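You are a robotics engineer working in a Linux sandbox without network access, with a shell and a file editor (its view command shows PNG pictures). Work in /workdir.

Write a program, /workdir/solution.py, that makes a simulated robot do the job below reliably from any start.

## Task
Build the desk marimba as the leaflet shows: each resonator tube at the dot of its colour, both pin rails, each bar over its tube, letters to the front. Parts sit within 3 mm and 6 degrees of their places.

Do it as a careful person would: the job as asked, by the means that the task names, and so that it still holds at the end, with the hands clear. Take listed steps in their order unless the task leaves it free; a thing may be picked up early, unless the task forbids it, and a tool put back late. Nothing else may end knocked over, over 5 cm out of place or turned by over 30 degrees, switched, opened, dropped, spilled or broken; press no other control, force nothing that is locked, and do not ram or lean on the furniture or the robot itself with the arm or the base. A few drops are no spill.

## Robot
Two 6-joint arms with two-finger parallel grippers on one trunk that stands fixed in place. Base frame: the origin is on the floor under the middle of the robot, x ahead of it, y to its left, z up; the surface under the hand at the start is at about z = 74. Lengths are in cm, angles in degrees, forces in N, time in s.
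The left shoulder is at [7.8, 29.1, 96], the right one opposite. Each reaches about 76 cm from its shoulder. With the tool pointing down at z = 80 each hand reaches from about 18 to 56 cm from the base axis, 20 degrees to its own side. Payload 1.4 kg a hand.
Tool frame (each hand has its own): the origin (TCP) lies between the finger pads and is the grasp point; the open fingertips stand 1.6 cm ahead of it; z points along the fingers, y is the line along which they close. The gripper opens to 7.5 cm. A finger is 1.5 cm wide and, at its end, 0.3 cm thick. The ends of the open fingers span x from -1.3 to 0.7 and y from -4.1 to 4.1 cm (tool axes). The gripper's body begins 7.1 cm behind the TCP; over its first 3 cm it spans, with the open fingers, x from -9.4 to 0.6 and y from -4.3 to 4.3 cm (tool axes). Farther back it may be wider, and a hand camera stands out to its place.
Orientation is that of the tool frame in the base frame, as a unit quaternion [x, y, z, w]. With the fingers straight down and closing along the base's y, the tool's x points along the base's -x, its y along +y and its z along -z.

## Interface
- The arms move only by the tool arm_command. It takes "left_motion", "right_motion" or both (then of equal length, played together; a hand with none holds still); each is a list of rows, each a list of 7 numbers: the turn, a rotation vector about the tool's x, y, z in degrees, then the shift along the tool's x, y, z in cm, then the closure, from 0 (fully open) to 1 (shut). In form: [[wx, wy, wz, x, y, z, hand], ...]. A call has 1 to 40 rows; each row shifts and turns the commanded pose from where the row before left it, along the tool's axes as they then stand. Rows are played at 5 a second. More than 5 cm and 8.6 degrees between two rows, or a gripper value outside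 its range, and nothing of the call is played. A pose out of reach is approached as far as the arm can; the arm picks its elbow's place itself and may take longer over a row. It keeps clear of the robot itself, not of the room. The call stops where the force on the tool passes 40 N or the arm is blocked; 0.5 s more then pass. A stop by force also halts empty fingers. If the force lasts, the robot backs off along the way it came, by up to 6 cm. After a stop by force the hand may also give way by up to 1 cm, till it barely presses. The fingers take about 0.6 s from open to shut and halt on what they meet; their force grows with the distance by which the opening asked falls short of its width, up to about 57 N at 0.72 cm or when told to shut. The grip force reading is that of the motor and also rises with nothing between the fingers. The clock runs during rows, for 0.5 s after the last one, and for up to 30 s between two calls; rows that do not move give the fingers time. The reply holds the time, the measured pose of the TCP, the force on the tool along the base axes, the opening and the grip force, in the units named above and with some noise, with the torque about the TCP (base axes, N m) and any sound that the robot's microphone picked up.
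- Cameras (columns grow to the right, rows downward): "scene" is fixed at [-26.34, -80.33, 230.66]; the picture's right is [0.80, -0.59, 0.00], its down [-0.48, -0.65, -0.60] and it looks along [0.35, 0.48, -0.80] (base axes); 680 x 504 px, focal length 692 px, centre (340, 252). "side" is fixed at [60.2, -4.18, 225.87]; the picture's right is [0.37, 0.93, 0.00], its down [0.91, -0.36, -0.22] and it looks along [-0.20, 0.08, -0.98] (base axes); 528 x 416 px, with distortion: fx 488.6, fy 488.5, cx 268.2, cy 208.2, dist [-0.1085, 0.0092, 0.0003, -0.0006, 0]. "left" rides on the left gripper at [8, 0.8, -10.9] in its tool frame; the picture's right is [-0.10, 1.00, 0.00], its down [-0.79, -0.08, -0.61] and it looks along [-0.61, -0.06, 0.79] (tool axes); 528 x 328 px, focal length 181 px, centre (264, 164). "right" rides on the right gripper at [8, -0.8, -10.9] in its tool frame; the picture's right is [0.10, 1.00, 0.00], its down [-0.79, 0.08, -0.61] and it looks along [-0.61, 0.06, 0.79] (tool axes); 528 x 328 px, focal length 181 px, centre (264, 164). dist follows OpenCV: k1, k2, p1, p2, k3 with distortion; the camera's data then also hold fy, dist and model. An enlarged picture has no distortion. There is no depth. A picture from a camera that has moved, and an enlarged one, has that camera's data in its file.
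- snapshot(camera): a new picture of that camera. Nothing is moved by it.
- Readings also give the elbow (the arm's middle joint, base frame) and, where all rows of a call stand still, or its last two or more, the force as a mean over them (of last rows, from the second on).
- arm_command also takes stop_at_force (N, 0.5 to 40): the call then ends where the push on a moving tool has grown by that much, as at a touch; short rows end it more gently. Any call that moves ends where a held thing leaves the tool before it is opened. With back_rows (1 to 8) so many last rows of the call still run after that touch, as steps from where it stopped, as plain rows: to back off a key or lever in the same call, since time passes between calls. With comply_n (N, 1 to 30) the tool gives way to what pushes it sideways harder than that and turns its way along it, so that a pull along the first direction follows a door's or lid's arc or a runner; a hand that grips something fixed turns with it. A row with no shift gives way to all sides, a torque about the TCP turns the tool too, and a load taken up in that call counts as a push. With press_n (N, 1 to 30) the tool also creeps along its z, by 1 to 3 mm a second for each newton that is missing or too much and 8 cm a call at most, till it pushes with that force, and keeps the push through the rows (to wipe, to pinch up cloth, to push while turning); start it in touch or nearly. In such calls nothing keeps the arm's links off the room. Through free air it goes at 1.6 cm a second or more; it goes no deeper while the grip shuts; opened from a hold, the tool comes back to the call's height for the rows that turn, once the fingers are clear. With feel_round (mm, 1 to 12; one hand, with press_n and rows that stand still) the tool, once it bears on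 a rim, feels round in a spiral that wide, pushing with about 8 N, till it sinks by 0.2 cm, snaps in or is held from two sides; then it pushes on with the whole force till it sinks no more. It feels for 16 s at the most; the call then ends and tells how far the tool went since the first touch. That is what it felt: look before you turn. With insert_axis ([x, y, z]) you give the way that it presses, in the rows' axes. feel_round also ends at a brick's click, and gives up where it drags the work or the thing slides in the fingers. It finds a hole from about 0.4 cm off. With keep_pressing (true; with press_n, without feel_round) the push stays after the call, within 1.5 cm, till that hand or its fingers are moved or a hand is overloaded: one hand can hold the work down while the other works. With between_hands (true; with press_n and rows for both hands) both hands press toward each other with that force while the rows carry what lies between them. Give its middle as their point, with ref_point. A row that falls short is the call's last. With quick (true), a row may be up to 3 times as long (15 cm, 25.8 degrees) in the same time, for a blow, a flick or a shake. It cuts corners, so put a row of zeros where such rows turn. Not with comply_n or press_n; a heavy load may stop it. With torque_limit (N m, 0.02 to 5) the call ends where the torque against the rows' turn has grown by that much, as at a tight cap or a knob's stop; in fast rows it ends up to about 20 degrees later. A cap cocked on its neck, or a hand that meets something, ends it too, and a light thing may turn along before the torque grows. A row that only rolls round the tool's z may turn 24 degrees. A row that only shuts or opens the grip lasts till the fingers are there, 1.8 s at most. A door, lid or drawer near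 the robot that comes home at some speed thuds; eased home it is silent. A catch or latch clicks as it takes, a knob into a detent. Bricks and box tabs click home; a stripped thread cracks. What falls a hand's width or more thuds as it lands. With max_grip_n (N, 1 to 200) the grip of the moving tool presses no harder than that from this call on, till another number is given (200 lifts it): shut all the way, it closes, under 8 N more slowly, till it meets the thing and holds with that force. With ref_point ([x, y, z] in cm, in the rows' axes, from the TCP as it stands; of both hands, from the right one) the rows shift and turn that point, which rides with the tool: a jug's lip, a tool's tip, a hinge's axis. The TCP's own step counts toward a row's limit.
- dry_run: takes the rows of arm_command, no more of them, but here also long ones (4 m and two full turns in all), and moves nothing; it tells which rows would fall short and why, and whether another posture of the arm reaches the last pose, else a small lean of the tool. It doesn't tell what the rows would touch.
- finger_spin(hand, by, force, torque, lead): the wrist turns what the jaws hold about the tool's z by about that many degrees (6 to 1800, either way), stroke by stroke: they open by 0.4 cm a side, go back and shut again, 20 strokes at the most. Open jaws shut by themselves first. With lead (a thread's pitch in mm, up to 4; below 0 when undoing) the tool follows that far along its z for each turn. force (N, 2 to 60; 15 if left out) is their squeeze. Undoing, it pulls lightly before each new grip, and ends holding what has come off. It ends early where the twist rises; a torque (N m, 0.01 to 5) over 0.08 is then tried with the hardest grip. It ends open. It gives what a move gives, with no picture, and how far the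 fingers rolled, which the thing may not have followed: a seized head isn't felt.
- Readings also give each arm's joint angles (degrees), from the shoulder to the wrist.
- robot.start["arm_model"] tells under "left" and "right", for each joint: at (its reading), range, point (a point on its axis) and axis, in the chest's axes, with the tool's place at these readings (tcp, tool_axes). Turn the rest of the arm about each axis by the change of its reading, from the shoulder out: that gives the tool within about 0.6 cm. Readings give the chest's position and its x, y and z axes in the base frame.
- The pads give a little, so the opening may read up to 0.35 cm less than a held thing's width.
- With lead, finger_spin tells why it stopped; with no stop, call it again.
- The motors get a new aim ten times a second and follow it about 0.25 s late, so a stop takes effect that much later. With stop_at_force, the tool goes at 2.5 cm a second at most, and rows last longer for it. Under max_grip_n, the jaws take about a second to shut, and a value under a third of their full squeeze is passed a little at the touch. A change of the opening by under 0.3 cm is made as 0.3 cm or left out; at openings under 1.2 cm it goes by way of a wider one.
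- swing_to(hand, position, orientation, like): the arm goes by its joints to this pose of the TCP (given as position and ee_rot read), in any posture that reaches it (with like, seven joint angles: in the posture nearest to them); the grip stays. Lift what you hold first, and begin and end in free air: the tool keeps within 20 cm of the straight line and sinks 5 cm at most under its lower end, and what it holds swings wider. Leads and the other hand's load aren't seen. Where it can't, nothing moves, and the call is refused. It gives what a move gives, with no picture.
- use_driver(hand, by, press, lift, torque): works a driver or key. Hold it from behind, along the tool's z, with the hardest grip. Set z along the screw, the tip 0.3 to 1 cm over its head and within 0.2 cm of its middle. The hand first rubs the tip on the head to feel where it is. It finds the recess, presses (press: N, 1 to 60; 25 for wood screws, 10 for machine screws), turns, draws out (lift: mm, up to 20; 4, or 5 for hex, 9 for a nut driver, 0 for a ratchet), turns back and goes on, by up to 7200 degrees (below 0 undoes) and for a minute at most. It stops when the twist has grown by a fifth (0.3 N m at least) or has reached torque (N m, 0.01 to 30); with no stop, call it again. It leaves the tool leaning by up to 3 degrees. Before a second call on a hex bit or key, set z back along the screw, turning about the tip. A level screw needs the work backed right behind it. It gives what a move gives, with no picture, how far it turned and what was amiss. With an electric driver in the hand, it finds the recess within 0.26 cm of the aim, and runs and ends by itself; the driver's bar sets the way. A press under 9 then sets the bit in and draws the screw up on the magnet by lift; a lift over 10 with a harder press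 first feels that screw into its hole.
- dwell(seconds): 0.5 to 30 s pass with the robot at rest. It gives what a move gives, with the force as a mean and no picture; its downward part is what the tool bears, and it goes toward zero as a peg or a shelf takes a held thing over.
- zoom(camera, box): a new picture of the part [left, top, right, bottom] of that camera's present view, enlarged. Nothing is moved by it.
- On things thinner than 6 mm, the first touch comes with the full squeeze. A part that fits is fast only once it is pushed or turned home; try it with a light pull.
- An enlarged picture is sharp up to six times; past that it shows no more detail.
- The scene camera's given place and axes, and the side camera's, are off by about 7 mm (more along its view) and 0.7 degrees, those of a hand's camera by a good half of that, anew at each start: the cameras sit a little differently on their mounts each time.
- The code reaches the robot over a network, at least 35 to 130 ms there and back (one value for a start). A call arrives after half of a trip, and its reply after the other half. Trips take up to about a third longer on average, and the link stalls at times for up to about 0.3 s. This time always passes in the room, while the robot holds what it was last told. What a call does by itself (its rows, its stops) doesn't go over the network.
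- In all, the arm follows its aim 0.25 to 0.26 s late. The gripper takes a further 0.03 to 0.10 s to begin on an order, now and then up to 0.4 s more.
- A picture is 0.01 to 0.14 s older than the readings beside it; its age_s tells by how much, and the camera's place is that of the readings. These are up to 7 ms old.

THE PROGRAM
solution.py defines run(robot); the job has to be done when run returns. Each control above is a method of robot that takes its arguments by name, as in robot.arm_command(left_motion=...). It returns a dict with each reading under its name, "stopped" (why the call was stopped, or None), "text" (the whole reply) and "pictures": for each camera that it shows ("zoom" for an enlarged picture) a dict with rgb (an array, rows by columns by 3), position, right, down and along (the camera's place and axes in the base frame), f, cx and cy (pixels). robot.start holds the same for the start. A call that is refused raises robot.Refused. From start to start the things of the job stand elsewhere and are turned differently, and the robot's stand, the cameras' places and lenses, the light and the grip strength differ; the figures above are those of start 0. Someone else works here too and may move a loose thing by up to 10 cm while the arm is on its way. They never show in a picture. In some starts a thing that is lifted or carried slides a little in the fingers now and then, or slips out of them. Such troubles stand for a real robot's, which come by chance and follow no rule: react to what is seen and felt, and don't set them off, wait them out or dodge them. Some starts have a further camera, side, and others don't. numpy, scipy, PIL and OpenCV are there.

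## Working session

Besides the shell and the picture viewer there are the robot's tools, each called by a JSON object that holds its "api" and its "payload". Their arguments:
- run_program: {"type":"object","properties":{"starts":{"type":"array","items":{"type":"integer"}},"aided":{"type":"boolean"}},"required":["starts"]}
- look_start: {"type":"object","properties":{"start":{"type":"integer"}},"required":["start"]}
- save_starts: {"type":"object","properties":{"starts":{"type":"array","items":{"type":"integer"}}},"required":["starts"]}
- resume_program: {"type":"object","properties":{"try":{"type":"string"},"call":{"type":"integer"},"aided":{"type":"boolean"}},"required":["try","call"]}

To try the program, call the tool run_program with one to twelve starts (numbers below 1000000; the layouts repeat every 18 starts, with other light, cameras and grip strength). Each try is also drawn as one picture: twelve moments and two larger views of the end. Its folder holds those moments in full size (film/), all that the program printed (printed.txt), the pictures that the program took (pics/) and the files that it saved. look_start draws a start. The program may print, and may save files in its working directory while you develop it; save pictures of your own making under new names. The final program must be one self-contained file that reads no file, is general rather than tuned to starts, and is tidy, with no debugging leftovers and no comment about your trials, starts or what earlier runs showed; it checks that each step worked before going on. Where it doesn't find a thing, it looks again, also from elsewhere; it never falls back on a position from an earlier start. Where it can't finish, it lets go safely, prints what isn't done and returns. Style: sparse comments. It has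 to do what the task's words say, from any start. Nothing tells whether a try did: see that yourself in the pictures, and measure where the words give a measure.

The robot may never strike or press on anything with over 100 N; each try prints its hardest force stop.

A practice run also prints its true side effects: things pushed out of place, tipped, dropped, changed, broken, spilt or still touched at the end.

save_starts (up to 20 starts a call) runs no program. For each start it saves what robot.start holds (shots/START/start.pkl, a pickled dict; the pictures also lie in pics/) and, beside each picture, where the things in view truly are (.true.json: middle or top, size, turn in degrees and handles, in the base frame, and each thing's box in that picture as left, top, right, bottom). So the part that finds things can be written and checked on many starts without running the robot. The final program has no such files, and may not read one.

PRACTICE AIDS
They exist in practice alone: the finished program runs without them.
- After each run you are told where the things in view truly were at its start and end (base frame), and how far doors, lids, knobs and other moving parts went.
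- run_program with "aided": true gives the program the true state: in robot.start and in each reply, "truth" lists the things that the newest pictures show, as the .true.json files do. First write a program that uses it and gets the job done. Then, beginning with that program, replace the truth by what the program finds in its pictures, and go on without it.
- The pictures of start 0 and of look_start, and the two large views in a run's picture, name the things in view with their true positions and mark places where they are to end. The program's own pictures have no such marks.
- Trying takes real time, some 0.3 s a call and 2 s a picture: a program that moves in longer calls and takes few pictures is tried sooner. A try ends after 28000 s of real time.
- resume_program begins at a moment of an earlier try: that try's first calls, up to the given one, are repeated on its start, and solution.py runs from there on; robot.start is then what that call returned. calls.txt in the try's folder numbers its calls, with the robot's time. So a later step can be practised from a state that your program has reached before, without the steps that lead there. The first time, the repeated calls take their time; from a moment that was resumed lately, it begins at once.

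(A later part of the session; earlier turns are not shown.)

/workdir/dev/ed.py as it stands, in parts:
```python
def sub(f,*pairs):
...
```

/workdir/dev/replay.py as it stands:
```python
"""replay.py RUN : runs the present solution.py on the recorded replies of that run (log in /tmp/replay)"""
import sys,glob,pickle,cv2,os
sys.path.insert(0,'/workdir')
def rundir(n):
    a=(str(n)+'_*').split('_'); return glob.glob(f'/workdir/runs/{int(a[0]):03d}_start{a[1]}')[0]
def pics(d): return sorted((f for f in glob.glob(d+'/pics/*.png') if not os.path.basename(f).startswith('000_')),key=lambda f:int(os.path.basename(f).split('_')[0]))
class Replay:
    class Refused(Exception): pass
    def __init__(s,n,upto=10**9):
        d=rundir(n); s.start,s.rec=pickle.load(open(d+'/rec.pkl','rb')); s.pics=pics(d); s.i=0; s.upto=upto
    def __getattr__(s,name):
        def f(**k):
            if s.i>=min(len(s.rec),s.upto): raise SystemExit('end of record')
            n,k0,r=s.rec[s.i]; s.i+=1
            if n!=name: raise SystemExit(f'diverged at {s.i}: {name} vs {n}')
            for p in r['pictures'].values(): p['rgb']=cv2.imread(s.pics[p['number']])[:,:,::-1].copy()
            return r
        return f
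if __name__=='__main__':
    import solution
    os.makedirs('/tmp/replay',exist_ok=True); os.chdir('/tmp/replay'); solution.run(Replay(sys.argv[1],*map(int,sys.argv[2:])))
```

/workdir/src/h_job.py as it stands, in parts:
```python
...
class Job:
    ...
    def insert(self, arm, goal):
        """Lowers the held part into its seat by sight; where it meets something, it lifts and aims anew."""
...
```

```bash
cd /workdir; dev/lg 31_1861 0 600 200 '!!|=====' | head -30; echo; dev/lg 31_224 0 800 200 '!!|===== red bar'; dev/lg 31_222 0 800 200 '!!'
```

```text
51 ===== red tube
85 ===== red tube seated
85 ===== orange tube
119 ===== orange tube seated
119 ===== yellow tube
149 ===== yellow tube seated
149 ===== green tube
168 !! green tube: the green tube slipped out
237 ===== green tube FAILED
237 ===== teal tube
263 ===== teal tube seated
263 ===== blue tube
294 ===== blue tube seated
294 ===== purple tube
306 !! purple tube: the purple tube slipped out
372 ===== purple tube seated
372 ===== pink tube
398 ===== pink tube seated
404 ===== green tube
471 ===== green tube FAILED
476 ===== green tube
542 ===== green tube FAILED
547 !! Stopped: a step of the leaflet could not be finished
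548 !! Not in place: green tube, rear rail, front rail, red bar, orange bar, yellow bar, green bar, teal bar, blue bar, purple bar, pink bar

419 ===== red bar
428 !! red bar: the red bar is not where it was
443 !! red bar: the red bar is not where it was
461 !! red bar: the red bar is not where it was
483 !! red bar: the red bar is not where it was
498 !! red bar: the red bar is not where it was
499 ===== red bar FAILED
714 ===== red bar
763 ===== red bar seated
769 !! The marimba is built.
67 !! red tube: the frame is not where it was
752 !! The marimba is built.
```

```bash
cd /workdir; dev/lg 31_1861 149 185 240; echo ------; dev/lg 31_224 419 500 240
```

```text
149 sits yellow tube 1.00/51 1 [-.05 -.01 -.21]
149 ===== yellow tube seated
149 ===== green tube
149 plan green tube 0 right (22.1 -44.4 79.5 y-70 t10 r0) makeshift 0 totals [.76]
150 travel left (26.0 38.0 98.0 y-0 t-0 r0) off [.32 .17 .14] [19. -3. 109. 74. -1. 19.]
151 travel right (22.1 -44.4 88.8 y-70 t10 r0) off [-.21 .05 .14] [-44. -11. 135. 45. -3. 24.]
152 observe right level [-.73 -.04 -.02] | green tube 1.00/43 [.86 .09 -.01] | pink tube 1.00/38 [.5 -.46 -.16] | green bar .87/89 [.6 -.19 .12] | pink bar .97/81 [.23 .16 .03] | red bar 1.00/114 [-.35 .09 -.03]
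152 pick 4.0 off [.5 -1.77 -7.74] [.13 -1.42 1.33] change [-1.69 -.32 .3] [. . .]
154 missed green tube
154 observe right level [-.33 .16 -.04] | pink tube .89/34 [.06 -.43 -.03] | green bar .80/104 [-.02 -.21 -.01] | pink bar .97/78 [.26 .14 .01]
157 observe right level [.17 .12 .07] | green tube .98/109 [.51 .31 .06] | pink tube 1.00/69 [-.76 -.32 -.07] | green bar .93/374 [.11 -.04 .05] | pink bar .97/82 [-.12 .25 -.01]
157 pick 1.7 off [-1.2 -5.97 -2.3] [.76 -.15 2.68] change [-6.86 -3.65 1.21] [.61 . 3.48]
157 plan green tube 0 right (20.9 -52.2 79.5 y-43 t10 r0) makeshift 0 totals [.73]
158 travel right (20.9 -52.2 88.8 y-43 t10 r0) off [.07 -.14 -.] [-55. 1. 125. 41. 1. -11.]
159 observe right level [-.31 -.84 .14] | green tube 1.00/47 [.05 1.03 .01] | pink tube 1.00/28 [.07 .41 .12] | green bar .97/90 [.57 -.49 .01] | pink bar .96/65 [-.21 .09 -.04] | red bar .93/97 [-.19 -.06 -.02]
159 pick 4.0 off [.4 .28 -7.43] [-1.36 -.63 -.76] change [-.24 .41 .04] [. . .01]
161 observe right level [.03 .3 -.02] | green tube .93/57 [.39 .56 .] | green bar .94/82 [.07 -.1 .04] | pink tube .97/41 [.01 .5 .02] | pink bar .98/66 [-.1 .06 -.02]
161 pick 1.7 off [.1 -.01 -2.45] [.36 .04 .64] change [-.22 .55 .04] [. . .02]
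163 observe right level [.29 .03 .07] | green tube .99/79 [.15 .45 -.] | green bar .98/119 [-.42 .09 .04] | pink tube .71/25 [.1 .29 .04] | pink bar 1.00/25 [-.28 -.01 -.14]
163 pick 1.7 off [-.06 -.05 .15] [.21 .39 .64] change [-.18 .46 .03] [-. -. -.01]
164 at [-.1 .07 .05] [-.1 -.1 1.5]
165 gap 3.39 [-.2 .6 -.1]
167 grip 1.00/54 [-.66 -.49 .] [.01 .01 .]
167 destination direct -1.5 best .4
168 TEXT heard: thud, thud, thud
168 TEXT stopped in row 7 (right hand): the held thing left the tool; the commanded pose is now the measured one
168 !! green tube: the green tube slipped out
170 travel right (23.9 -44.9 92.8 y-27 t11 r-0) off [. . .] [-39. -11. 126. 51. 2. -12.]
171 travel right (24.0 -36.0 95.0 y-0 t-12 r0) off [.17 .15 -.21] [-13. . 115. 73. -2. -12.]
175 missed green tube
175 observe right level [-.67 .29 -.19] | pink tube .95/75 [.46 -.55 -.25] | blue tube .97/91 [.21 .68 -.38] | frame .81/445 [-.44 .02 .07] | rear rail .80/664 [-.7 .27 .38] | red bar .93/117 [.03 -1.46 .1]
176 travel right (26.0 -38.0 98.0 y-0 t-0 r0) off [-.27 . .04] [-17. -5. 111. 73. -1. -18.]
179 missed green tube
179 observe right level [.18 -.7 .09] | pink tube .98/78 [-.15 .86 -.27] | green bar .96/242 [-.14 -.3 .09] | blue tube .95/102 [-.12 1.93 -.29] | frame .84/766 [-.25 .26 .08] | red bar .94/204 [.14 -.32 -.24]
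180 travel right (36.0 -30.0 96.0 y-50 t10 r0) off [-.09 .15 .32] [-3. 3. 105. 62. -6. 46.]
183 missed green tube
183 observe right level [-.15 -.56 -.] | red bar .92/287 [-.83 -.03 -.08] | teal bar 1.00/197 [-.09 .67 .21] | pink bar .99/267 [.29 -.54 -.22] | pink tube .97/80 [1.38 -.68 .08] | green bar .97/253 [1.07 -.75 .03]
184 travel right (41.0 -37.0 97.0 y-0 t8 r0) off [.27 -.25 .09] [-11. 18. 86. 65. 1. -9.]
------
419 sits rear rail .87/770 0 [-.04 -. .1] [-.02 -.01 .05]
419 sits front rail .78/981 0 [-.07 .01 .11] [.01 .01 .06]
419 ===== red bar
419 plan red bar 0 left (46.4 59.8 76.0 y-13 t20 r0) makeshift 0 totals [2.47]
420 travel left (46.4 59.8 89.9 y-13 t20 r0) off [.17 .54 .58] [38. 55. 42. 72. -14. 49.]
421 observe left level [.47 .18 .15] | red bar .90/77 [.17 .16 .05] | blue bar .99/92 [-.07 .11 .03] | yellow bar 1.00/114 [.68 -.35 -.09] | orange bar .92/62 [.5 -. -.08] | purple bar .96/119 [.67 -.23 -.02] | frame .74/423 [.14 .08 .02]
421 pick 4.0 off [-.19 -.98 -12.6] [.99 .18 .29] change [-.08 -.43 .03] [.01 . .03]
423 observe left level [.29 -.14 .01] | red bar .66/115 [. .47 -.04] | blue bar 1.00/145 [.52 -.14 .04] | yellow bar .91/142 [.28 -.19 .] | orange bar .92/53 [.32 .12 -.05] | purple bar .98/87 [.02 -.41 .01]
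423 pick 1.7 off [.17 .19 -2.36] [-.95 -.1 -.29] change [-.28 -.56 .1] [. . .01]
425 missed red bar
425 observe left level [.06 .07 .06] | blue bar 1.00/183 [.07 -.03 -.01] | yellow bar .99/116 [.35 .01 .01] | orange bar .97/74 [-.22 .23 -.03] | purple bar .94/28 [-.31 .63 .08]
428 missed red bar
428 observe left level [-.05 .02 .01] | blue bar .99/474 [-.01 .01 -.] | yellow bar .96/315 [.29 -.07 -.] | orange bar .96/133 [-.22 .33 -.06] | purple bar .95/99 [-.72 .2 .]
428 !! red bar: the red bar is not where it was
429 travel left (46.7 59.0 89.9 y-14 t20 r-0) off [.05 -.05 -.58] [37. 53. 47. 69. -15. 48.]
430 travel left (41.0 37.0 97.0 y-0 t8 r0) off [.21 -.09 .13] [10. 24. 78. 73. -2. 11.]
434 missed red bar
434 observe left level [.05 -.05 .14] | frame .79/2737 [.36 .44 .03] | purple bar .93/401 [.42 -.14 .04] | orange bar .99/219 [2.49 -.75 -.31] | yellow bar 1.00/270 [.29 -.58 -.11] | blue bar .99/263 [-.94 -1.05 -.13]
435 travel left (36.0 30.0 96.0 y50 t10 r0) off [-.14 -.09 -.02] [2. 9. 99. 68. 8. -48.]
438 observe left level [-.24 .36 -.05] | frame .77/2356 [.44 .3 .03] | purple bar .94/233 [.46 -.77 -.13] | orange bar .95/234 [-.68 -.81 -.2] | yellow bar 1.00/110 [-1.54 -.71 -.15] | red bar 1.00/86 [-2.46 .9 .18]
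438 plan red bar 0 left (38.3 62.9 76.0 y-14 t20 r-0) makeshift 0 totals [17.61]
439 travel left (38.3 62.9 89.9 y-14 t20 r-0) off [-.32 .23 .22] [47. 41. 66. 64. -16. 58.]
440 missed red bar
440 observe left level [-.25 .11 -.02] | blue bar .98/54 [.03 -.21 -.15] | yellow bar 1.00/82 [1.1 -.16 -.13] | orange bar .86/26 [1.33 .31 .18] | purple bar .86/73 [1.77 -.23 -.07] | frame .67/465 [.42 -.04 .09]
443 missed red bar
443 observe left level [.56 -.25 .03] | blue bar .98/280 [.63 -.09 -.01] | yellow bar 1.00/351 [.3 -.05 -.01] | orange bar .96/132 [-.41 .11 -.09] | purple bar .84/186 [-.02 -.26 .04]
443 !! red bar: the red bar is not where it was
444 travel left (38.0 63.2 90.1 y-12 t20 r0) off [.02 .04 .03] [47. 42. 66. 64. -16. 58.]
445 travel left (26.0 38.0 98.0 y-0 t-0 r0) off [.12 -.14 -.13] [18. -1. 107. 76. -. 19.]
448 missed red bar
448 observe left level [-.02 .13 .16] | frame .74/692 [.53 .08 .1] | purple bar .92/239 [.2 -.14 -.04] | orange bar .93/94 [.29 -.55 -.29] | blue bar .91/105 [-.21 -.58 -.33]
449 travel left (41.0 37.0 97.0 y-0 t8 r0) off [-.33 .4 .28] [11. 23. 78. 74. -. 11.]
452 missed red bar
452 observe left level [-.03 .01 .] | frame .78/2633 [.37 .31 .04] | purple bar .93/380 [.76 -. .04] | orange bar .99/255 [1.3 -.59 -.26] | yellow bar 1.00/259 [.52 -.59 -.11] | blue bar .99/253 [-1.01 -1.23 -.18]
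453 travel left (36.0 30.0 96.0 y50 t10 r0) off [.08 -.11 -.27] [2. 10. 99. 68. 7. -47.]
456 observe left level [-.13 .13 .] | frame .79/2371 [.52 .31 .03] | purple bar .95/222 [.62 -.69 -.09] | orange bar .98/236 [-.25 -.81 -.21] | yellow bar 1.00/118 [-1.85 -.44 -.14] | red bar 1.00/75 [-1.3 .56 -.14]
456 plan red bar 0 left (38.6 63.0 76.0 y-14 t10 r0) makeshift 0 totals [20.21]
457 travel left (38.6 63.0 89.8 y-14 t10 r0) off [-.41 .21 .39] [44. 47. 56. 72. -7. 56.]
458 missed red bar
458 missed orange bar
458 observe left level [-.35 .37 .03] | blue bar 1.00/53 [.83 -.19 -.05] | yellow bar .99/74 [.91 -.31 -.17] | purple bar .74/75 [1.92 -.63 -.03] | frame .73/470 [.3 .06 .07]
461 missed red bar
461 observe left level [.12 -.21 -.06] | blue bar .97/305 [.93 -.16 .] | yellow bar .99/352 [.87 -.07 -.03] | orange bar .87/98 [.33 -.07 -.12] | purple bar .76/169 [1.32 .14 -.13] | frame .74/548 [.23 .08 .11]
461 !! red bar: the red bar is not where it was
462 travel left (38.2 63.2 90.2 y-12 t11 r2) off [-.02 .02 .02] [44. 47. 56. 72. -7. 56.]
463 travel left (24.0 36.0 95.0 y-0 t-12 r0) off [.08 -.01 .1] [13. 6. 110. 79. 2. 14.]
466 missed red bar
466 observe left level [.16 -.32 -.03] | purple bar .93/146 [.38 -1.1 .08]
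467 travel left (26.0 38.0 98.0 y-0 t-0 r0) off [-.33 .13 .1] [18. -. 106. 78. 2. 17.]
470 missed red bar
470 observe left level [-.33 .03 -.03] | frame .79/619 [.25 -.01 .05] | purple bar .89/239 [.53 -.05 -.02] | orange bar .93/104 [.91 -.05 -.2] | blue bar .90/84 [-.33 -.39 -.32]
471 travel left (48.0 30.0 94.0 y-15 t15 r0) off [.07 -.06 .45] [-. 32. 72. 64. -3. 15.]
474 observe left level [-.24 -.16 -.04] | frame .79/3715 [.34 .1 .03] | purple bar .94/134 [4.33 -1.95 -.68] | orange bar 1.00/202 [.21 -.71 -.12] | red bar 1.00/60 [-.38 .59 -.23]
474 plan red bar 0 left (46.0 60.1 75.9 y-13 t34 r0) makeshift 0 totals [8.05]
475 travel left (46.0 60.1 89.8 y-13 t34 r0) off [-.15 -.45 -.36] [42. 41. 70. 49. -26. 49.]
476 observe left level [-.5 .05 -.08] | red bar .91/65 [.48 -.93 .05] | blue bar 1.00/65 [.44 -.01 .06] | yellow bar .99/91 [1.17 -.38 -.16] | orange bar .96/77 [1.04 .05 -.14] | purple bar .98/96 [.24 -.42 -.08] | frame .79/381 [.13 -.07 .
476 pick 4.0 off [.36 -.36 -11.99] [.64 -.16 .95] change [-.32 -.74 .22] [.05 -. .07]
478 observe left level [.24 .12 -.04] | red bar .73/101 [-.45 -.24 -.02] | blue bar 1.00/125 [-.03 .02 -.01] | yellow bar 1.00/150 [.43 .16 .01] | orange bar .95/61 [.41 .12 -.06] | purple bar 1.00/66 [-.07 .37 .07]
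478 pick 1.7 off [-.2 -.29 -2.56] [-.25 .33 .] change [-.18 -.78 .12] [.07 -. .1]
480 missed red bar
480 observe left level [-.02 .05 .04] | blue bar 1.00/164 [-.02 -.05 -.01] | yellow bar 1.00/112 [.51 .08 .03] | orange bar .94/76 [-.18 .27 -.04] | purple bar .97/26 [-.76 .35 .04]
483 missed red bar
483 observe left level [-.1 .07 .] | blue bar 1.00/440 [-.07 -.03 -.02] | yellow bar 1.00/316 [.38 .03 .02] | orange bar .96/149 [-.14 .15 -.04] | purple bar .99/89 [-.87 -.07 -.03]
483 !! red bar: the red bar is not where it was
484 travel left (46.0 59.2 89.8 y-13 t34 r-0) off [.11 .02 -.6] [41. 41. 71. 49. -26. 50.]
485 travel left (24.0 36.0 95.0 y-0 t-12 r0) off [.2 -.09 .06] [13. 5. 111. 78. 3. 13.]
489 missed red bar
489 observe left level [.02 -.16 -.09] | purple bar .91/147 [.13 -1.07 .04]
490 travel left (48.0 30.0 94.0 y-15 t15 r0) off [-.57 .29 .02] [-. 31. 74. 64. -3. 14.]
493 observe left level [-.31 -.28 -.09] | frame .72/3637 [.4 .23 .04] | purple bar .81/161 [3.23 .06 -.51] | orange bar .94/229 [.21 -.79 -.09] | yellow bar .94/115 [-.4 -.48 -.13] | red bar .87/86 [-1.24 .58 .09]
493 plan red bar 0 left (38.4 62.0 76.0 y-13 t-0 r0) makeshift 0 totals [18.4]
494 travel left (38.4 62.0 89.7 y-13 t-0 r0) off [.76 -.27 -.2] [40. 58. 39. 85. -. 53.]
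495 missed red bar
495 observe left level [.09 .33 .14] | blue bar .96/82 [.66 .01 .02] | yellow bar .99/79 [.59 -.43 -.16] | purple bar .75/65 [1.3 -.75 -.11] | frame .75/488 [.3 .1 .06]
498 missed red bar
498 observe left level [.16 -.24 .02] | blue bar 1.00/413 [.34 .09 .03] | yellow bar .99/389 [1.02 -.02 -.03] | purple bar .72/164 [.97 -. -.29] | frame .75/549 [.18 .02 .08]
498 !! red bar: the red bar is not where it was
499 travel left (39.1 61.8 89.8 y-13 t1 r-0) off [-.03 -.04 -.12] [39. 58. 38. 86. -. 53.]
499 ===== red bar FAILED
499 ===== orange bar
499 plan orange bar 0 left (54.3 43.7 76.0 y0 t20 r-0) makeshift 0 totals [1.13]
500 travel left (54.3 43.7 89.9 y0 t20 r-0) off [-.71 .15 -.33] [16. 49. 54. 61. -5. 16.]
```

```bash
cd /workdir; cat dev/ov.py; python3 dev/ov.py 31_224 2 1.5 "423:red bar" "425:red bar" "440:red bar" "480:red bar"
```

```text
"""ov.py RUN cols scale call[:name[:view]] ... : overlays of the recorded fits -> /tmp/a.png"""
import sys,pickle,cv2,numpy as np
sys.path[:0]=['/workdir','/workdir/dev']
from replay import *; import solution as S
d=rundir(sys.argv[1]); cols=int(sys.argv[2]); sc=float(sys.argv[3]); P=pics(d); F=pickle.load(open(d+'/fits.pkl','rb')); start,rec=pickle.load(open(d+'/rec.pkl','rb'))
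meta={p['number']:p for _,_,r in rec for p in r['pictures'].values()}
D=S.Desk(); SOL={S._KEY(b.solids)[1:]:b.solids for b in [D.frame,*D.parts]}
def view(n,pose,white,hidden):
    v=S.View({**meta[n],'rgb':cv2.imread(P[n])[:,:,::-1]},pose,white)
    for h in hidden: cv2.fillConvexPoly(v.free,h,0)
    return v
ims=[]
for a in sys.argv[4:]:
    a=a.split(':')+['','']; call=min((f['call'] for f in F if a[1] in f['name']),key=lambda c:abs(c-int(a[0]))); fs=[f for f in F if f['call']==call and a[1] in f['name']]
    best={}
    for f in fs:
        if f['name'] not in best or f['q']>=best[f['name']]['q']: best[f['name']]=f
    for vi in ([int(a[2])] if a[2] else range(len(fs[0]['views']))):
        im=cv2.resize(cv2.imread(P[fs[0]['views'][vi][0]]),None,fx=sc,fy=sc,interpolation=cv2.INTER_CUBIC)
        for h in fs[0]['views'][vi][3]: cv2.polylines(im,[(h*sc).astype(np.int32)],True,(255,128,0))
        for f in best.values():
            v=view(*f['views'][vi]); ed=S.visible_edges(v,[(SOL[k[1:]],f['pose']@p) for k,p in f['bodies']],[(SOL[k[1:]],p) for k,p in f['others']]); X=ed.points
            if not len(X): continue
            off,su=S.match_edges(v,ed,3)
            for q,e,s in zip(v.project(X),off,su):
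                cv2.circle(im,(int((q[0]*sc-.5)*16),int((q[1]*sc-.5)*16)),14,(0,255,0) if s>.12 and abs(e)<1.2 else (0,255,255) if s>.12 else (0,0,255),-1,cv2.LINE_AA,4)
        cv2.putText(im,f"{call} "+' '.join(f"{f['name']} {f['q']:.2f}" for f in best.values()),(3,12),0,.4,(255,255,0)); ims.append(im)
while len(ims)%cols: ims.append(ims[0]*0)
cv2.imwrite('/tmp/a.png',np.vstack([np.hstack(ims[i:i+cols]) for i in range(0,len(ims),cols)]))
```

View /tmp/a.png

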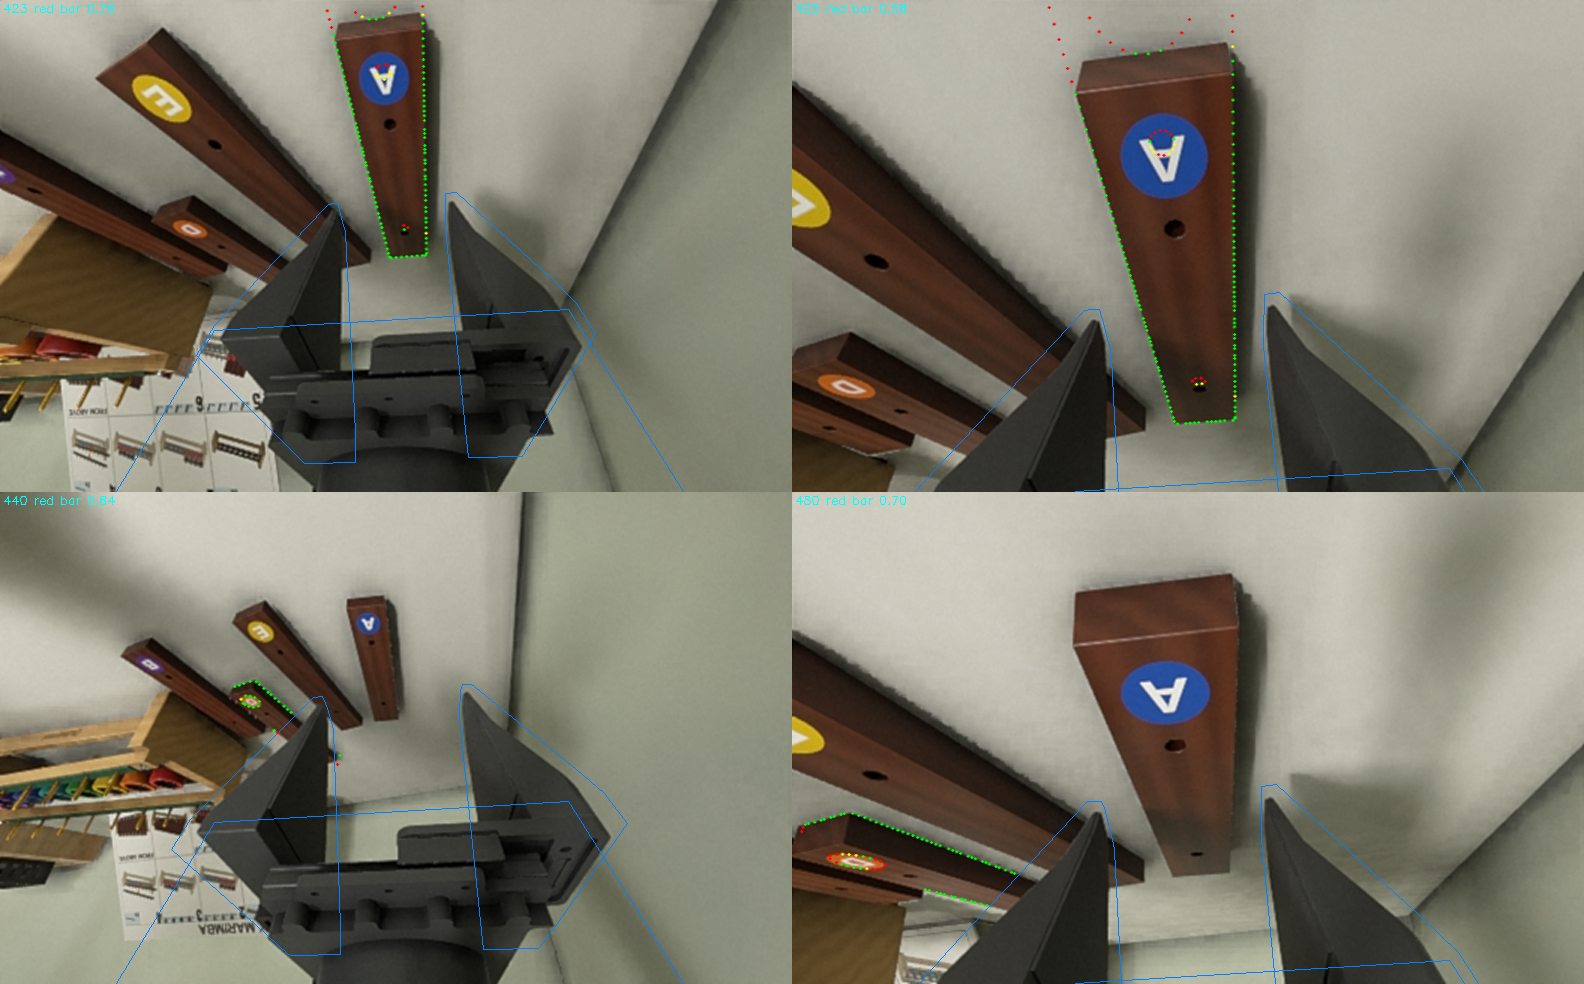

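```bash
cd /workdir; dev/lg 31_224 0 419 420 'red bar|map' | cut -c1-420 | head -40; dev/lg 31_224 714 735 300
```

```text
28 observe left level [-.51 3.13 -.5] | frame .82/616 [.44 . .04] | red tube .93/74 [-1.62 -.69 -.17] | yellow tube .96/118 [1. .17 -.18] | teal tube .94/87 [-.79 -1.47 -.38] | purple tube .93/81 [.38 -1.96 -.29] | rear rail .87/663 [.98 .18 .41] | front rail .65/1036 [.91 .18 .34] | red bar .94/62 [-2.01 2.04 .23] | orange bar .89/115 [.16 -2.73 .64] | purple bar .91/234 [.45 -.15 .02]
46 observe left level [.02 -.29 -.07] | frame .83/1337 [.24 .28 .01] | purple bar .92/391 [.25 .05 .12] | orange bar 1.00/229 [1.75 -.55 -.25] | red tube .96/52 [-.76 .14 -.15] | yellow bar 1.00/260 [.41 -.48 -.06] | red bar .64/266 [.76 1.89 -.66] | blue bar .97/261 [-1.14 -.88 -.1]
51 map frame (47.4 15.5 74.0 y-98 t-0 r0); red tube (35.3 58.1 74.0 y34 t-0 r0); orange tube (27.2 -16.3 74.0 y127 t-0 r0); yellow tube (26.0 38.6 74.0 y-6 t-0 r0); green tube (32.1 -32.3 74.0 y120 t-0 r0); teal tube (28.3 56.7 74.0 y134 t-0 r0); blue tube (23.3 -7.9 74.0 y27 t-0 r0); purple tube (33.0 47.6 74.0 y-27 t-0 r0); pink tube (24.3 -25.2 74.0 y-14 t-0 r0); rear rail (31.4 12.2 74.0 y-89 t-0 r0); front rail 
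54 missed red bar
56 observe left level [.04 -.01 .01] | red tube 1.00/52 [-.58 .59 -.06] | teal tube .96/44 [.16 .01 .04] | red bar .83/45 [-.24 -1.11 -.27] | blue bar 1.00/46 [-.43 -.29 -.08] | yellow bar 1.00/116 [.44 .17 .13] | orange bar .92/115 [.25 -.01 -.09]
58 observe left level [-.47 .21 .13] | red tube 1.00/79 [.18 .54 -.04] | teal tube 1.00/45 [.39 -1.02 .04] | red bar .97/46 [.63 -.17 -.16] | blue bar 1.00/58 [.02 -.36 -.08] | yellow bar .98/177 [.68 .06 .06]
132 missed red bar
212 missed red bar
266 missed red bar
268 missed red bar
419 ===== red bar
419 plan red bar 0 left (46.4 59.8 76.0 y-13 t20 r0) makeshift 0 totals [2.47]
714 sits orange bar .86/271 1 [.05 .02 .23] [.05 .02 .22]
714 sits yellow bar .80/316 1 [.02 -.02 -.03] [.02 .02 -.03]
714 sits green bar .90/439 1 [.01 .07 .05] [. .06 .15]
714 sits teal bar .98/337 1 [.04 .05 -.02] [.04 .04 -.03]
714 sits blue bar .85/285 1 [.09 .07 .07] [.07 -.02 .03]
714 sits purple bar .98/95 1 [.07 .05 .05] [.07 .02 .]
714 sits pink bar .93/147 1 [-.02 -.05 -.] [-.02 -.01 -.08]
714 ===== red bar
715 travel left (40.0 14.0 97.0 y-20 t12 r0) off [.15 .16 -.09] [-25. 25. 77. 70. 2. -6.]
718 observe left level [.25 -.26 -.04] | frame .78/2490 [-.27 .03 .02] | red bar .95/201 [2.24 -.43 -.25]
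718 plan red bar 0 right (45.6 -16.2 76.0 y-2 t20 r0) makeshift 0 totals [10.65]
719 travel left (26.0 38.0 98.0 y-0 t-0 r0) off [.68 .15 -.1] [18. . 106. 76. 1. 18.]
720 travel right (45.6 -16.2 89.9 y-2 t20 r0) off [-.51 .27 .6] [20. 27. 89. 48. -6. 20.]
721 observe right level [.58 .37 .05] | red bar 1.00/78 [-.6 -.26 -.16] | frame .79/337 [-.06 .03 .01]
721 pick 4.0 off [.55 -.51 -12.72] [.95 -.25 2.63] change [-.05 -.25 .02] [.52 . 1.42]
723 observe right level [-.1 -.37 -.05] | red bar 1.00/110 [-.2 -.04 -.01]
723 pick 1.7 off [-.21 -.34 -2.43] [.32 -.27 -.] change [.07 -.25 -.03] [.62 . 1.71]
725 observe right level [-.12 .01 .04] | red bar 1.00/160 [-.16 .02 .]
725 pick 1.7 off [-.07 -.04 .13] [.39 -.21 -.3] change [.05 -.27 -.02] [.65 . 1.78]
726 at [-.06 .12 .03] [-.1 .8 1.5]
727 gap 3.34 [-2.9 -.6 2.6]
729 grip 1.00/111 [-.06 -.24 -.05] [-.03 -.03 -.01]
729 destination direct inf best 3.6
730 travel right (28.3 17.8 90.1 y60 t20 r-0) off [.53 .17 .68] [64. 58. 35. 68. -1. 5.]
731 observe right level [-.15 .49 .16] | frame .79/503 [-. .06 .01]
731 grip 1.00/96 [-.11 -.27 .05] [-. -. -.01]
733 observe right level [.21 -.01 -.11] | frame .83/357 [.01 -.02 -.]
733 grip .85/96 [.02 .03 .] [-. -. .01]
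734 put (28.9 19.3 74.0 y-30 t0 r-0) [-.8 -1.2 .2]
```

```bash
cd /workdir; dev/lg 31_222 24 100 330 'frame|!!|travel' | cut -c1-330 | head -50;  python3 dev/ov.py 31_222 2 1.5 "64:frame" "67:frame"
```

```text
25 travel left (26.0 38.0 98.0 y-0 t-0 r0) off [-.01 -.07 .1] [18. -3. 108. 76. . 18.]
28 observe left level [-.53 -.78 -.69] | frame .74/576 [.22 .2 -.06] | red tube 1.00/120 [.1 .07 -.48] | yellow tube .86/94 [1.24 .18 -.48] | teal tube .97/91 [.25 .21 -.18] | purple tube .93/107 [1.05 1.19 .13] | rear rail .82/621 [.81 .49 .52] | front rail .65/814 [1.39 1.21 .8] | orange bar .97/226 [-1.14 -.63 -.17] | yellow 
29 travel right (26.0 -38.0 98.0 y-0 t-0 r0) off [.02 . .09] [-18. -3. 108. 76. . -18.]
32 observe right level [-.25 -.45 -.7] | rear rail .86/512 [-.68 .53 .43] | front rail .74/374 [-1.13 .22 .88] | frame .91/657 [-.36 .32 -.01] | orange tube .96/105 [-.3 .81 -.2] | green tube .97/108 [-.17 -.77 -.01] | blue tube .98/107 [.09 .15 -.41] | pink tube .90/114 [-.42 -.9 -.28] | red bar .94/178 [.29 .08 .08] | green ba
33 travel left (26.0 12.0 98.0 y-0 t-0 r0) off [-.46 .35 -.09] [-36. 6. 100. 74. -1. -35.]
36 observe left level [-.46 .15 .49] | frame .80/708 [.18 -.25 -.01] | rear rail .92/899 [.23 -.08 .06] | front rail .76/1332 [.29 .07 .07] | yellow tube 1.00/111 [-.08 -.31 -.96] | purple bar .92/121 [.87 -.91 -.51] | purple tube .98/42 [-.57 .71 -.46]
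37 travel left (26.0 38.0 98.0 y-0 t-0 r0) off [.11 -.14 .27] [18. -3. 109. 74. -. 17.]
38 travel right (26.0 -12.0 98.0 y-0 t-0 r0) off [-.55 .13 -.25] [37. 7. 100. 74. . 36.]
41 observe right level [.72 -.14 .28] | frame .83/646 [-.08 -.03 -.02] | rear rail .83/851 [-1.08 -.43 .09] | front rail .76/1340 [-.84 -.28 .34] | blue tube .89/112 [-.79 -2.11 -.64] | orange tube .97/105 [-.83 -.2 -.58] | teal bar .99/228 [-.27 -.53 -.16]
42 travel right (26.0 -38.0 98.0 y-0 t-0 r0) off [-.43 -.14 .06] [-19. -5. 110. 74. -. -18.]
43 travel left (41.0 37.0 97.0 y-0 t8 r0) off [-.16 .11 -.01] [11. 20. 84. 68. -2. 12.]
46 observe left level [-.19 -.37 .21] | frame .82/957 [.15 .45 .03] | orange bar .94/392 [.17 -.57 -.1] | yellow bar .89/292 [1.59 -.36 .03] | purple bar .94/313 [1.15 -.5 -.08] | blue bar 1.00/258 [.5 -.54 -.09]
47 travel left (26.0 38.0 98.0 y-0 t-0 r0) off [.17 -.3 -.07] [19. -4. 110. 73. -2. 18.]
48 travel right (41.0 -37.0 97.0 y-0 t8 r0) off [-.08 .06 .09] [-10. 20. 83. 68. 1. -11.]
51 observe right level [-.78 -.52 .19] | green bar .98/406 [-.23 .09 .07] | pink bar .98/239 [1.48 .07 -.06] | red bar 1.00/281 [.44 -.42 -.08] | frame .90/589 [-.25 .23 .04] | teal bar .96/194 [.35 -.73 -.4]
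51 map frame (41.7 4.8 74.0 y-107 t-0 r0); red tube (23.4 42.3 74.0 y14 t-0 r0); orange tube (20.8 -25.1 74.0 y179 t-0 r0); yellow tube (22.2 28.9 74.0 y-53 t-0 r0); green tube (24.9 -39.6 74.0 y60 t-0 r0); teal tube (23.7 51.3 74.0 y60 t-0 r0); blue tube (20.6 -19.3 74.0 y126 t-0 r0); purple tube (16.9 34.9 74.0 y-147 t-0 r0); 
52 travel right (26.0 -38.0 98.0 y-0 t-0 r0) off [.55 .18 -.24] [-18. -3. 109. 73. 1. -17.]
53 travel left (23.3 42.1 89.6 y59 t10 r-0) off [-.24 -.23 .03] [37. -10. 134. 47. 3. -20.]
63 travel left (46.0 18.6 94.7 y-77 t11 r-0) off [.17 .18 .12] [-17. 32. 69. 72. -10. 59.]
64 missed frame
67 missed frame
67 !! red tube: the frame is not where it was
68 travel left (46.2 18.8 94.8 y-76 t10 r0) off [. .02 -.02] [-17. 33. 68. 73. -10. 59.]
69 travel left (21.9 17.7 94.7 y0 t11 r-0) off [-.12 -.07 .03] [-34. -16. 126. 61. 4. -33.]
70 observe left level [-.64 -.15 .02] | rear rail .86/198 [.49 .21 .21] | yellow tube 1.00/43 [.34 .31 -.59] | frame .79/224 [.39 .08 .02] | purple bar .82/46 [.7 .01 -.46]
72 observe left level [-.22 .15 -.17] | rear rail .87/239 [.41 .58 .16] | yellow tube .76/63 [-.52 -.02 -.23] | purple bar .81/30 [.55 -.1 -.01] | frame .81/186 [.56 .14 .09]
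77 travel left (22.3 17.3 88.8 y-0 t12 r-0) off [-.09 .06 .08] [-35. -14. 138. 45. 5. -34.]
78 travel left (30.0 22.0 94.0 y-80 t10 r0) off [.12 .17 .07] [-21. -4. 117. 61. -8. 58.]
82 observe left level [-.43 .79 -.02] | rear rail .74/1074 [1.08 .35 .59] | yellow tube 1.00/57 [.56 .51 -.56] | frame .81/814 [.11 .17 .] | purple bar .95/329 [.65 -.51 -.07] | front rail .80/290 [.85 -.65 .4] | red tube .97/106 [1.58 .17 -.35]
83 travel left (22.0 17.1 89.6 y-7 t10 r0) off [-.3 -.04 .05] [-36. -13. 135. 48. 2. -28.]
84 observe left level [-.06 -.11 -.01] | red tube 1.00/45 [.21 .35 -.13] | rear rail .91/238 [.68 .44 .22] | yellow tube .95/57 [-.45 .56 -.29] | frame .82/195 [.8 .2 -.01] | purple bar .82/36 [.4 .22 -.02]
93 travel left (50.5 19.1 94.6 y-80 t11 r-0) off [.14 -.15 .14] [-15. 45. 48. 81. -10. 65.]
94 observe left level [-.18 1.11 -.45] | frame .79/331 [-.06 -.05 -.05] | rear rail .84/218 [.17 -.91 .17]
```

View /tmp/a.png

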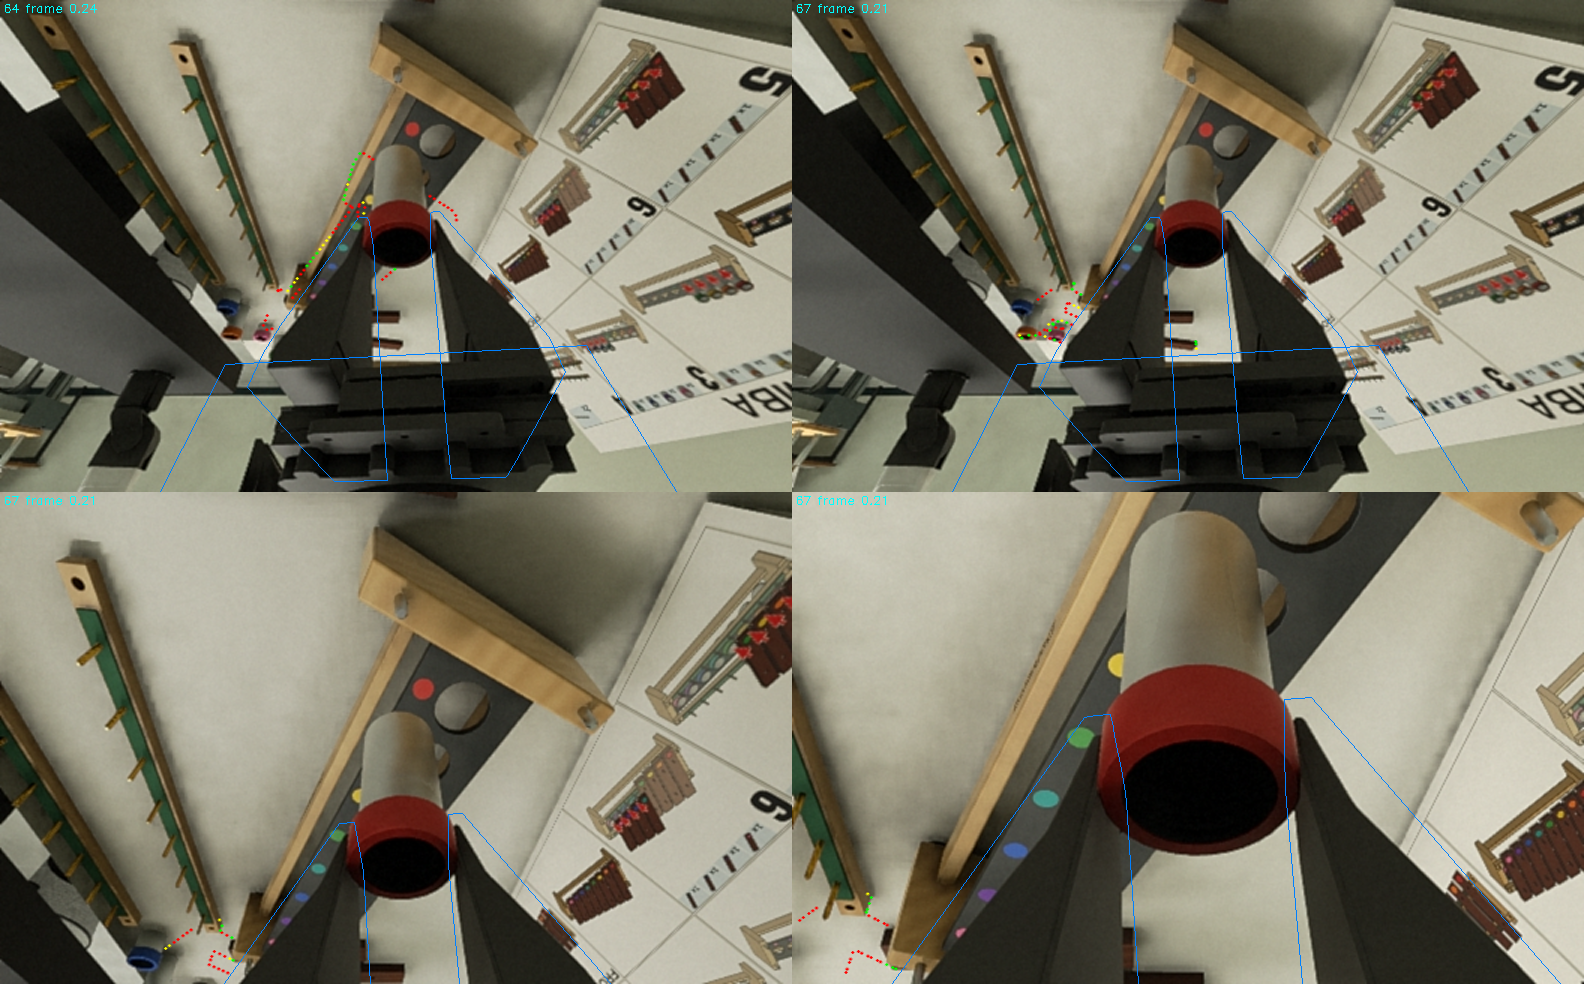

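```bash
cd /workdir; python3 - <<'E'
import sys; sys.path.insert(0,'dev')
from ed import sub
sub('f','''found.count >= body.least_edges and found.hues >= 0
''','''found.count >= body.least_edges and found.hues >= taken
''')
E
python3 dev/build.py; cat src/c_vision.py | sed -n 200,344p
```

```text
1758 lines
    inside = own / (own + other + 0.003)
    outside = (other + 0.001) / (own + other + 0.003)
    slope = norm(rgb[:, 2:] - rgb[:, :-2])
    contrast = slope / (norm(rgb[:, 2:] + rgb[:, :-2]) / 2 + 0.1)
    left, mid, right = slope[:, 1:-3], slope[:, 2:-2], slope[:, 3:-1]
    seen = view.sees(line)
    typical = np.maximum(inside[:, 1:-5], inside[:, :-6]) * np.maximum(outside[:, 5:-1], outside[:, 6:])
    # Sheen and exposure change a colour, but hardly the way in which it differs from its neighbour.
    found, known = (np.stack([chroma.real, chroma.imag, 0.15 * brightness], -1)
                    for chroma, brightness in (shades, (SATURATION * HUE_AXIS, BRIGHTNESS)))
    expected = unit(known[edges.inner] - known[edges.outer])
    agreement = (unit(found[:, 1:-5] - found[:, 5:-1]) * expected[:, None]).sum(-1)
    sure = (np.maximum(typical, 0.3 * np.maximum(agreement, 0) ** 4) * np.tanh(contrast[:, 2:-2] / 0.2)
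            * ((mid >= left) & (mid > right) & seen[:, :-6] & seen[:, 6:]))
    best = np.argmax(sure * np.exp(-0.7 * (steps[3:-3] / reach) ** 2), 1)
    at = np.arange(len(best)), best
    fine = 0.5 * (right[at] - left[at]) / np.maximum(2 * mid[at] - left[at] - right[at], 1e-6)
    return steps[3:-3][best] + np.clip(fine, -0.5, 0.5), sure[at]


def edge_terms(pose, view, edges, local, target, sure, reach, tighten, plays):
    """Per edge point: how it moves with the pose, its error, its weight, whether it is in place, its body."""
    points, blur = apply(pose, local), np.where(edges.clean, 0, 1.2)
    error = ((target - view.project(points)) * edges.normals).sum(1)
    q = (points - view.pose[:3, 3]) @ view.pose[:3, :3]
    pull = np.c_[edges.normals, -(edges.normals * q[:, :2]).sum(1) / q[:, 2]] * (view.f / q[:, 2:])
    pull = pull @ view.pose[:3, :3].T
    spread = np.hypot(max(0.6, tighten * reach), blur)
    weight = edges.worth * sure / (1 + (error / spread) ** 2) ** 1.5 / (1 + spread ** 2 + 2 * blur)
    weight *= np.where(edges.inner < len(COLOURS), 1 + min(tighten * reach, 3) ** 2, 1)
    close = (sure > 0) & (np.abs(error) < np.hypot(np.maximum(1, (0.07 + plays[edges.body]) * view.f / q[:, 2]), blur))
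    return np.c_[np.radians(np.cross(points - pose[:3, 3], pull)), pull], error, weight, close, edges.body


def hue_votes(matches):
    """How many of the kit's colours show inside the edges as they should, less those that show otherwise."""
    chroma = np.zeros(len(HUE), complex)
    for view, edges, *_ in matches:
        inside = view.rgb[view.cells(view.project(edges.points) - 2 * edges.normals)]
        np.add.at(chroma, edges.inner, shade(inside)[0])
    shown = np.flatnonzero(abs(chroma[:len(COLOURS)]) > 0.4)
    hues = (chroma[shown, None] / HUE_AXIS[:len(COLOURS)]).real.argmax(1)
    return 2 * (hues == shown).sum() - len(shown)


Fit = namedtuple("Fit", "pose quality count score spread hues")


def fit(views, bodies, pose, loose, others, search):
    """Refines the pose of joined bodies, each given as (solids, place, play), by their edges.

    loose gives the doubt in the starting pose about (degrees) and along (cm) its own axes.
    Quality is the share of the expected edges that was found in place, and is low as well
    if those are missing that fix the body in some one direction. Score is the number found
    less the number missing, and spread the pose's covariance.
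    """
    start, plays = pose, np.array([play for _, _, play in bodies])
    axes = np.kron(np.eye(2), pose[:3, :3]) / loose
    weight = axes @ axes.T
    for span in [s for s in (search, search, search / 2, search / 4) if s > 0.2] + [0.2, 0.15]:
        placed, matches = [(solids, pose @ at) for solids, at, _ in bodies], []
        for view in views:
            edges = visible_edges(view, placed, others)
            if len(edges.points):
                scale = view.f / np.median((edges.points - view.pose[:3, 3]) @ view.pose[:3, 2])
                reach = int(np.clip(span * scale, 3, 45))
                offset, sure = match_edges(view, edges, reach)
                target = view.project(edges.points) + offset[:, None] * edges.normals
                matches.append((view, edges, apply(inverse(pose), edges.points), target, sure * (sure > 0.12), reach))
        if sum(np.count_nonzero(match[4]) for match in matches) < 8:
            return Fit(pose, 0.0, 0, 0, None, 0)
        for tighten in (0.6, 0.4, 0.25, 0.15, 0.15):
            drift = np.r_[turn_of(pose[:3, :3] @ start[:3, :3].T), pose[:3, 3] - start[:3, 3]]
            terms = map(np.concatenate, zip(*(edge_terms(pose, *match, tighten, plays) for match in matches)))
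            rows, errors, weights, close, owners = terms
            lhs, rhs = weight.copy(), -weight @ drift
            for owner in np.unique(owners):
                own = owners == owner
                weighted = rows[own].T * weights[own]
                give = np.eye(6) + weighted @ rows[own] * (plays[owner] * np.array([4, 4, 4, 1, 1, 0.5])) ** 2
                weighted = np.linalg.solve(give, weighted)
                lhs, rhs = lhs + weighted @ rows[own], rhs + weighted @ errors[own]
            change = np.linalg.solve(lhs, rhs)
            pose = rigid(turn(change[:3]) @ pose[:3, :3], pose[:3, 3] + change[3:])
    worth = np.concatenate([edges.worth for _, edges, *_ in matches])
    pulls = unit(rows[:, 3:])[:, :2] * np.sqrt(worth)[:, None]
    shares = np.linalg.solve(pulls.T @ pulls + 2 * np.eye(2), pulls[close].T @ pulls[close] + 1.3 * np.eye(2))
    quality = min(np.average(close, weights=worth), 1.4 * np.linalg.eigvals(shares).real.min())
    return Fit(pose, quality, len(close), worth @ (2 * close - 1), np.linalg.inv(lhs), hue_votes(matches))


def probes(solids, rest):
    """Points on top of a resting body, by material, and points just beside it."""
    corners = apply(rest, corners_of(solids))
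    low, high = corners.min(0) - 1.5, corners.max(0) + 1.5
    xs, ys = np.arange(low[0], high[0], 0.2), np.arange(low[1], high[1], 0.2)
    eye = 2000 * UP
    rays = unit(grid(xs, ys, [0]) - eye)
    depth, material, _ = trace([(solids, rest)], eye, rays)
    plain = np.isin(material, (GREY, METAL))
    points = eye + rays * np.where(plain, np.median(depth[~plain]), depth)[:, None]
    away = cv2.distanceTransform(plain.reshape(len(xs), -1).astype(np.uint8), cv2.DIST_L2, 3).ravel()
    rng = np.random.default_rng(0)
    groups = {m: rng.permutation(points[material == m])[:int(2 * np.sqrt((material == m).sum()))]
              for m in np.unique(material) if m not in (GREY, METAL, BORE, BRASS)}
    return groups, rng.permutation(points[(away > 3) & (away < 6)])[:40]


def candidates(view, solids, rest, key, allowed, most):
    """Likely poses of a body that lies as in rest, but anywhere and turned any way."""
    groups, beside = probes(solids, rest)
    anchor = groups[key][np.argmin(norm(groups[key] - groups[key].mean(0)))]
    seeds = view.at_height(np.argwhere((view.shares[key] > 0.4) & (view.free > 0))[:, ::-1] + 0.5, anchor[2])
    seeds = seeds[allowed(seeds)]
    for cell in (0.3, 0.5, 0.8, 1.2, 2.0):
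        seeds = seeds[np.unique(np.round(seeds[:, :2] / cell), axis=0, return_index=True)[1]]
        if len(seeds) < 350:
            break
    if not len(seeds):
        return []
    own = np.minimum(view.shares[list(groups)].sum(0), 1)
    tests = [(points, view.shares[m], np.sqrt(len(points))) for m, points in groups.items()]
    tests.append((beside, 1 - own, 5.0))
    yaws = np.arange(0, 360, np.degrees(0.5 / norm(beside - anchor).max()))
    scores = np.zeros((len(yaws), len(seeds)))
    for score, yaw in zip(scores, yaws):
        rot = turn(0, 0, yaw)
        for points, share, weight in tests:
            cells = view.cells(view.project(seeds[:, None] + (points - anchor) @ rot.T))
            score += weight * np.log(np.where(view.free[cells], share[cells], 0.3).mean(1) + 0.05)
    scores = np.exp(scores / sum(t[2] for t in tests))
    poses, extent = [], np.abs(corners_of(solids)).max(0) + 0.8
    for flat in np.argsort(-scores, axis=None)[:3000]:
        i, j = np.unravel_index(flat, scores.shape)
        if scores[i, j] < 0.35 or len(poses) >= most:
            break
        rot = turn(0, 0, yaws[i])
        pose = rigid(rot, seeds[j] - rot @ anchor) @ rest
        if all((np.abs(apply(inverse(other), pose[:3, 3])) > extent).any() for other in poses):
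            poses.append(pose)
            if 45 < lean(rest) < 135:
                poses.append(turned(pose, turn(0, 0, 180), seeds[j]))
    return poses
```

```bash
cd /workdir; python3 - <<'E'
import sys; sys.path.insert(0,'dev')
from ed import sub
sub('f',('''        there = found.quality > body.least_quality''','''
    def track'''),'''        own_colour = found.hues > 0 if taken else found.hues >= 0
        return found if own_colour and found.quality > body.least_quality and found.count >= body.least_edges else None
''')
E
python3 dev/build.py; sed -n 130,162p src/f_desk.py; awk 'length>120 && !/#dbg/' src/*.py
```

```text
1758 lines
        note_fit(views, body, [b[:2] for b in bodies], others, found)  #dbg
        return found

    def examine(self, views, body, guess, loose, search):
        """The body's fit near the guess, or None if it is not there."""
        found = self.refit(views, body, guess, loose, search)
        doubtful = body in self.rails or body is self.frame and not (found.quality > GOOD and found.hues > 0)
        # Pins and holes fit just as well a station farther on; only the ends and the colours tell.
        for step in (-PITCH, PITCH) if doubtful and found.quality > 0.3 else ():
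            for _ in STATIONS:
                other = self.refit(views, body, found.pose @ planar(step, 0, 0), loose, 0.4)
                if other.score < found.score + 6 + 0.01 * found.count:
                    break
                found = other
        to_eye = unit((views[0].pose - found.pose)[:3, 3])
        if body in self.tubes and 45 < lean(found.pose) < 135 and abs(found.pose[:3, 2] @ to_eye) < 0.4:
            flipped = found.pose @ rigid(turn(180, 0, 0), (2 * body.entry + COLLAR) * UP)
            if streaks(views, body, flipped) > 1.3 * streaks(views, body, found.pose):
                found = self.refit(views, body, flipped, loose, 0.4)
        if body in self.bars and lean(found.pose) > 90:
            found = found._replace(hues=bare_ends(views, body, found.pose) if found.quality > GOOD else -1)
        taken = any(body.coincides(found.pose, other) for other in self.known(body))
        if taken and found.quality > body.least_quality:
            if body in self.rails or lean(found.pose) > 90:
                return None
            found = self.refit(views, body, found.pose, loose, 0.4)
        own_colour = found.hues > 0 if taken else found.hues >= 0
        return found if own_colour and found.quality > body.least_quality and found.count >= body.least_edges else None

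    def track(self, views, body):
        """The body's fit near where it was."""
        fits = []
        for yaw, search in ((0, 1.4), (5, 1.4), (-5, 1.4), (0, 2.8)):
```

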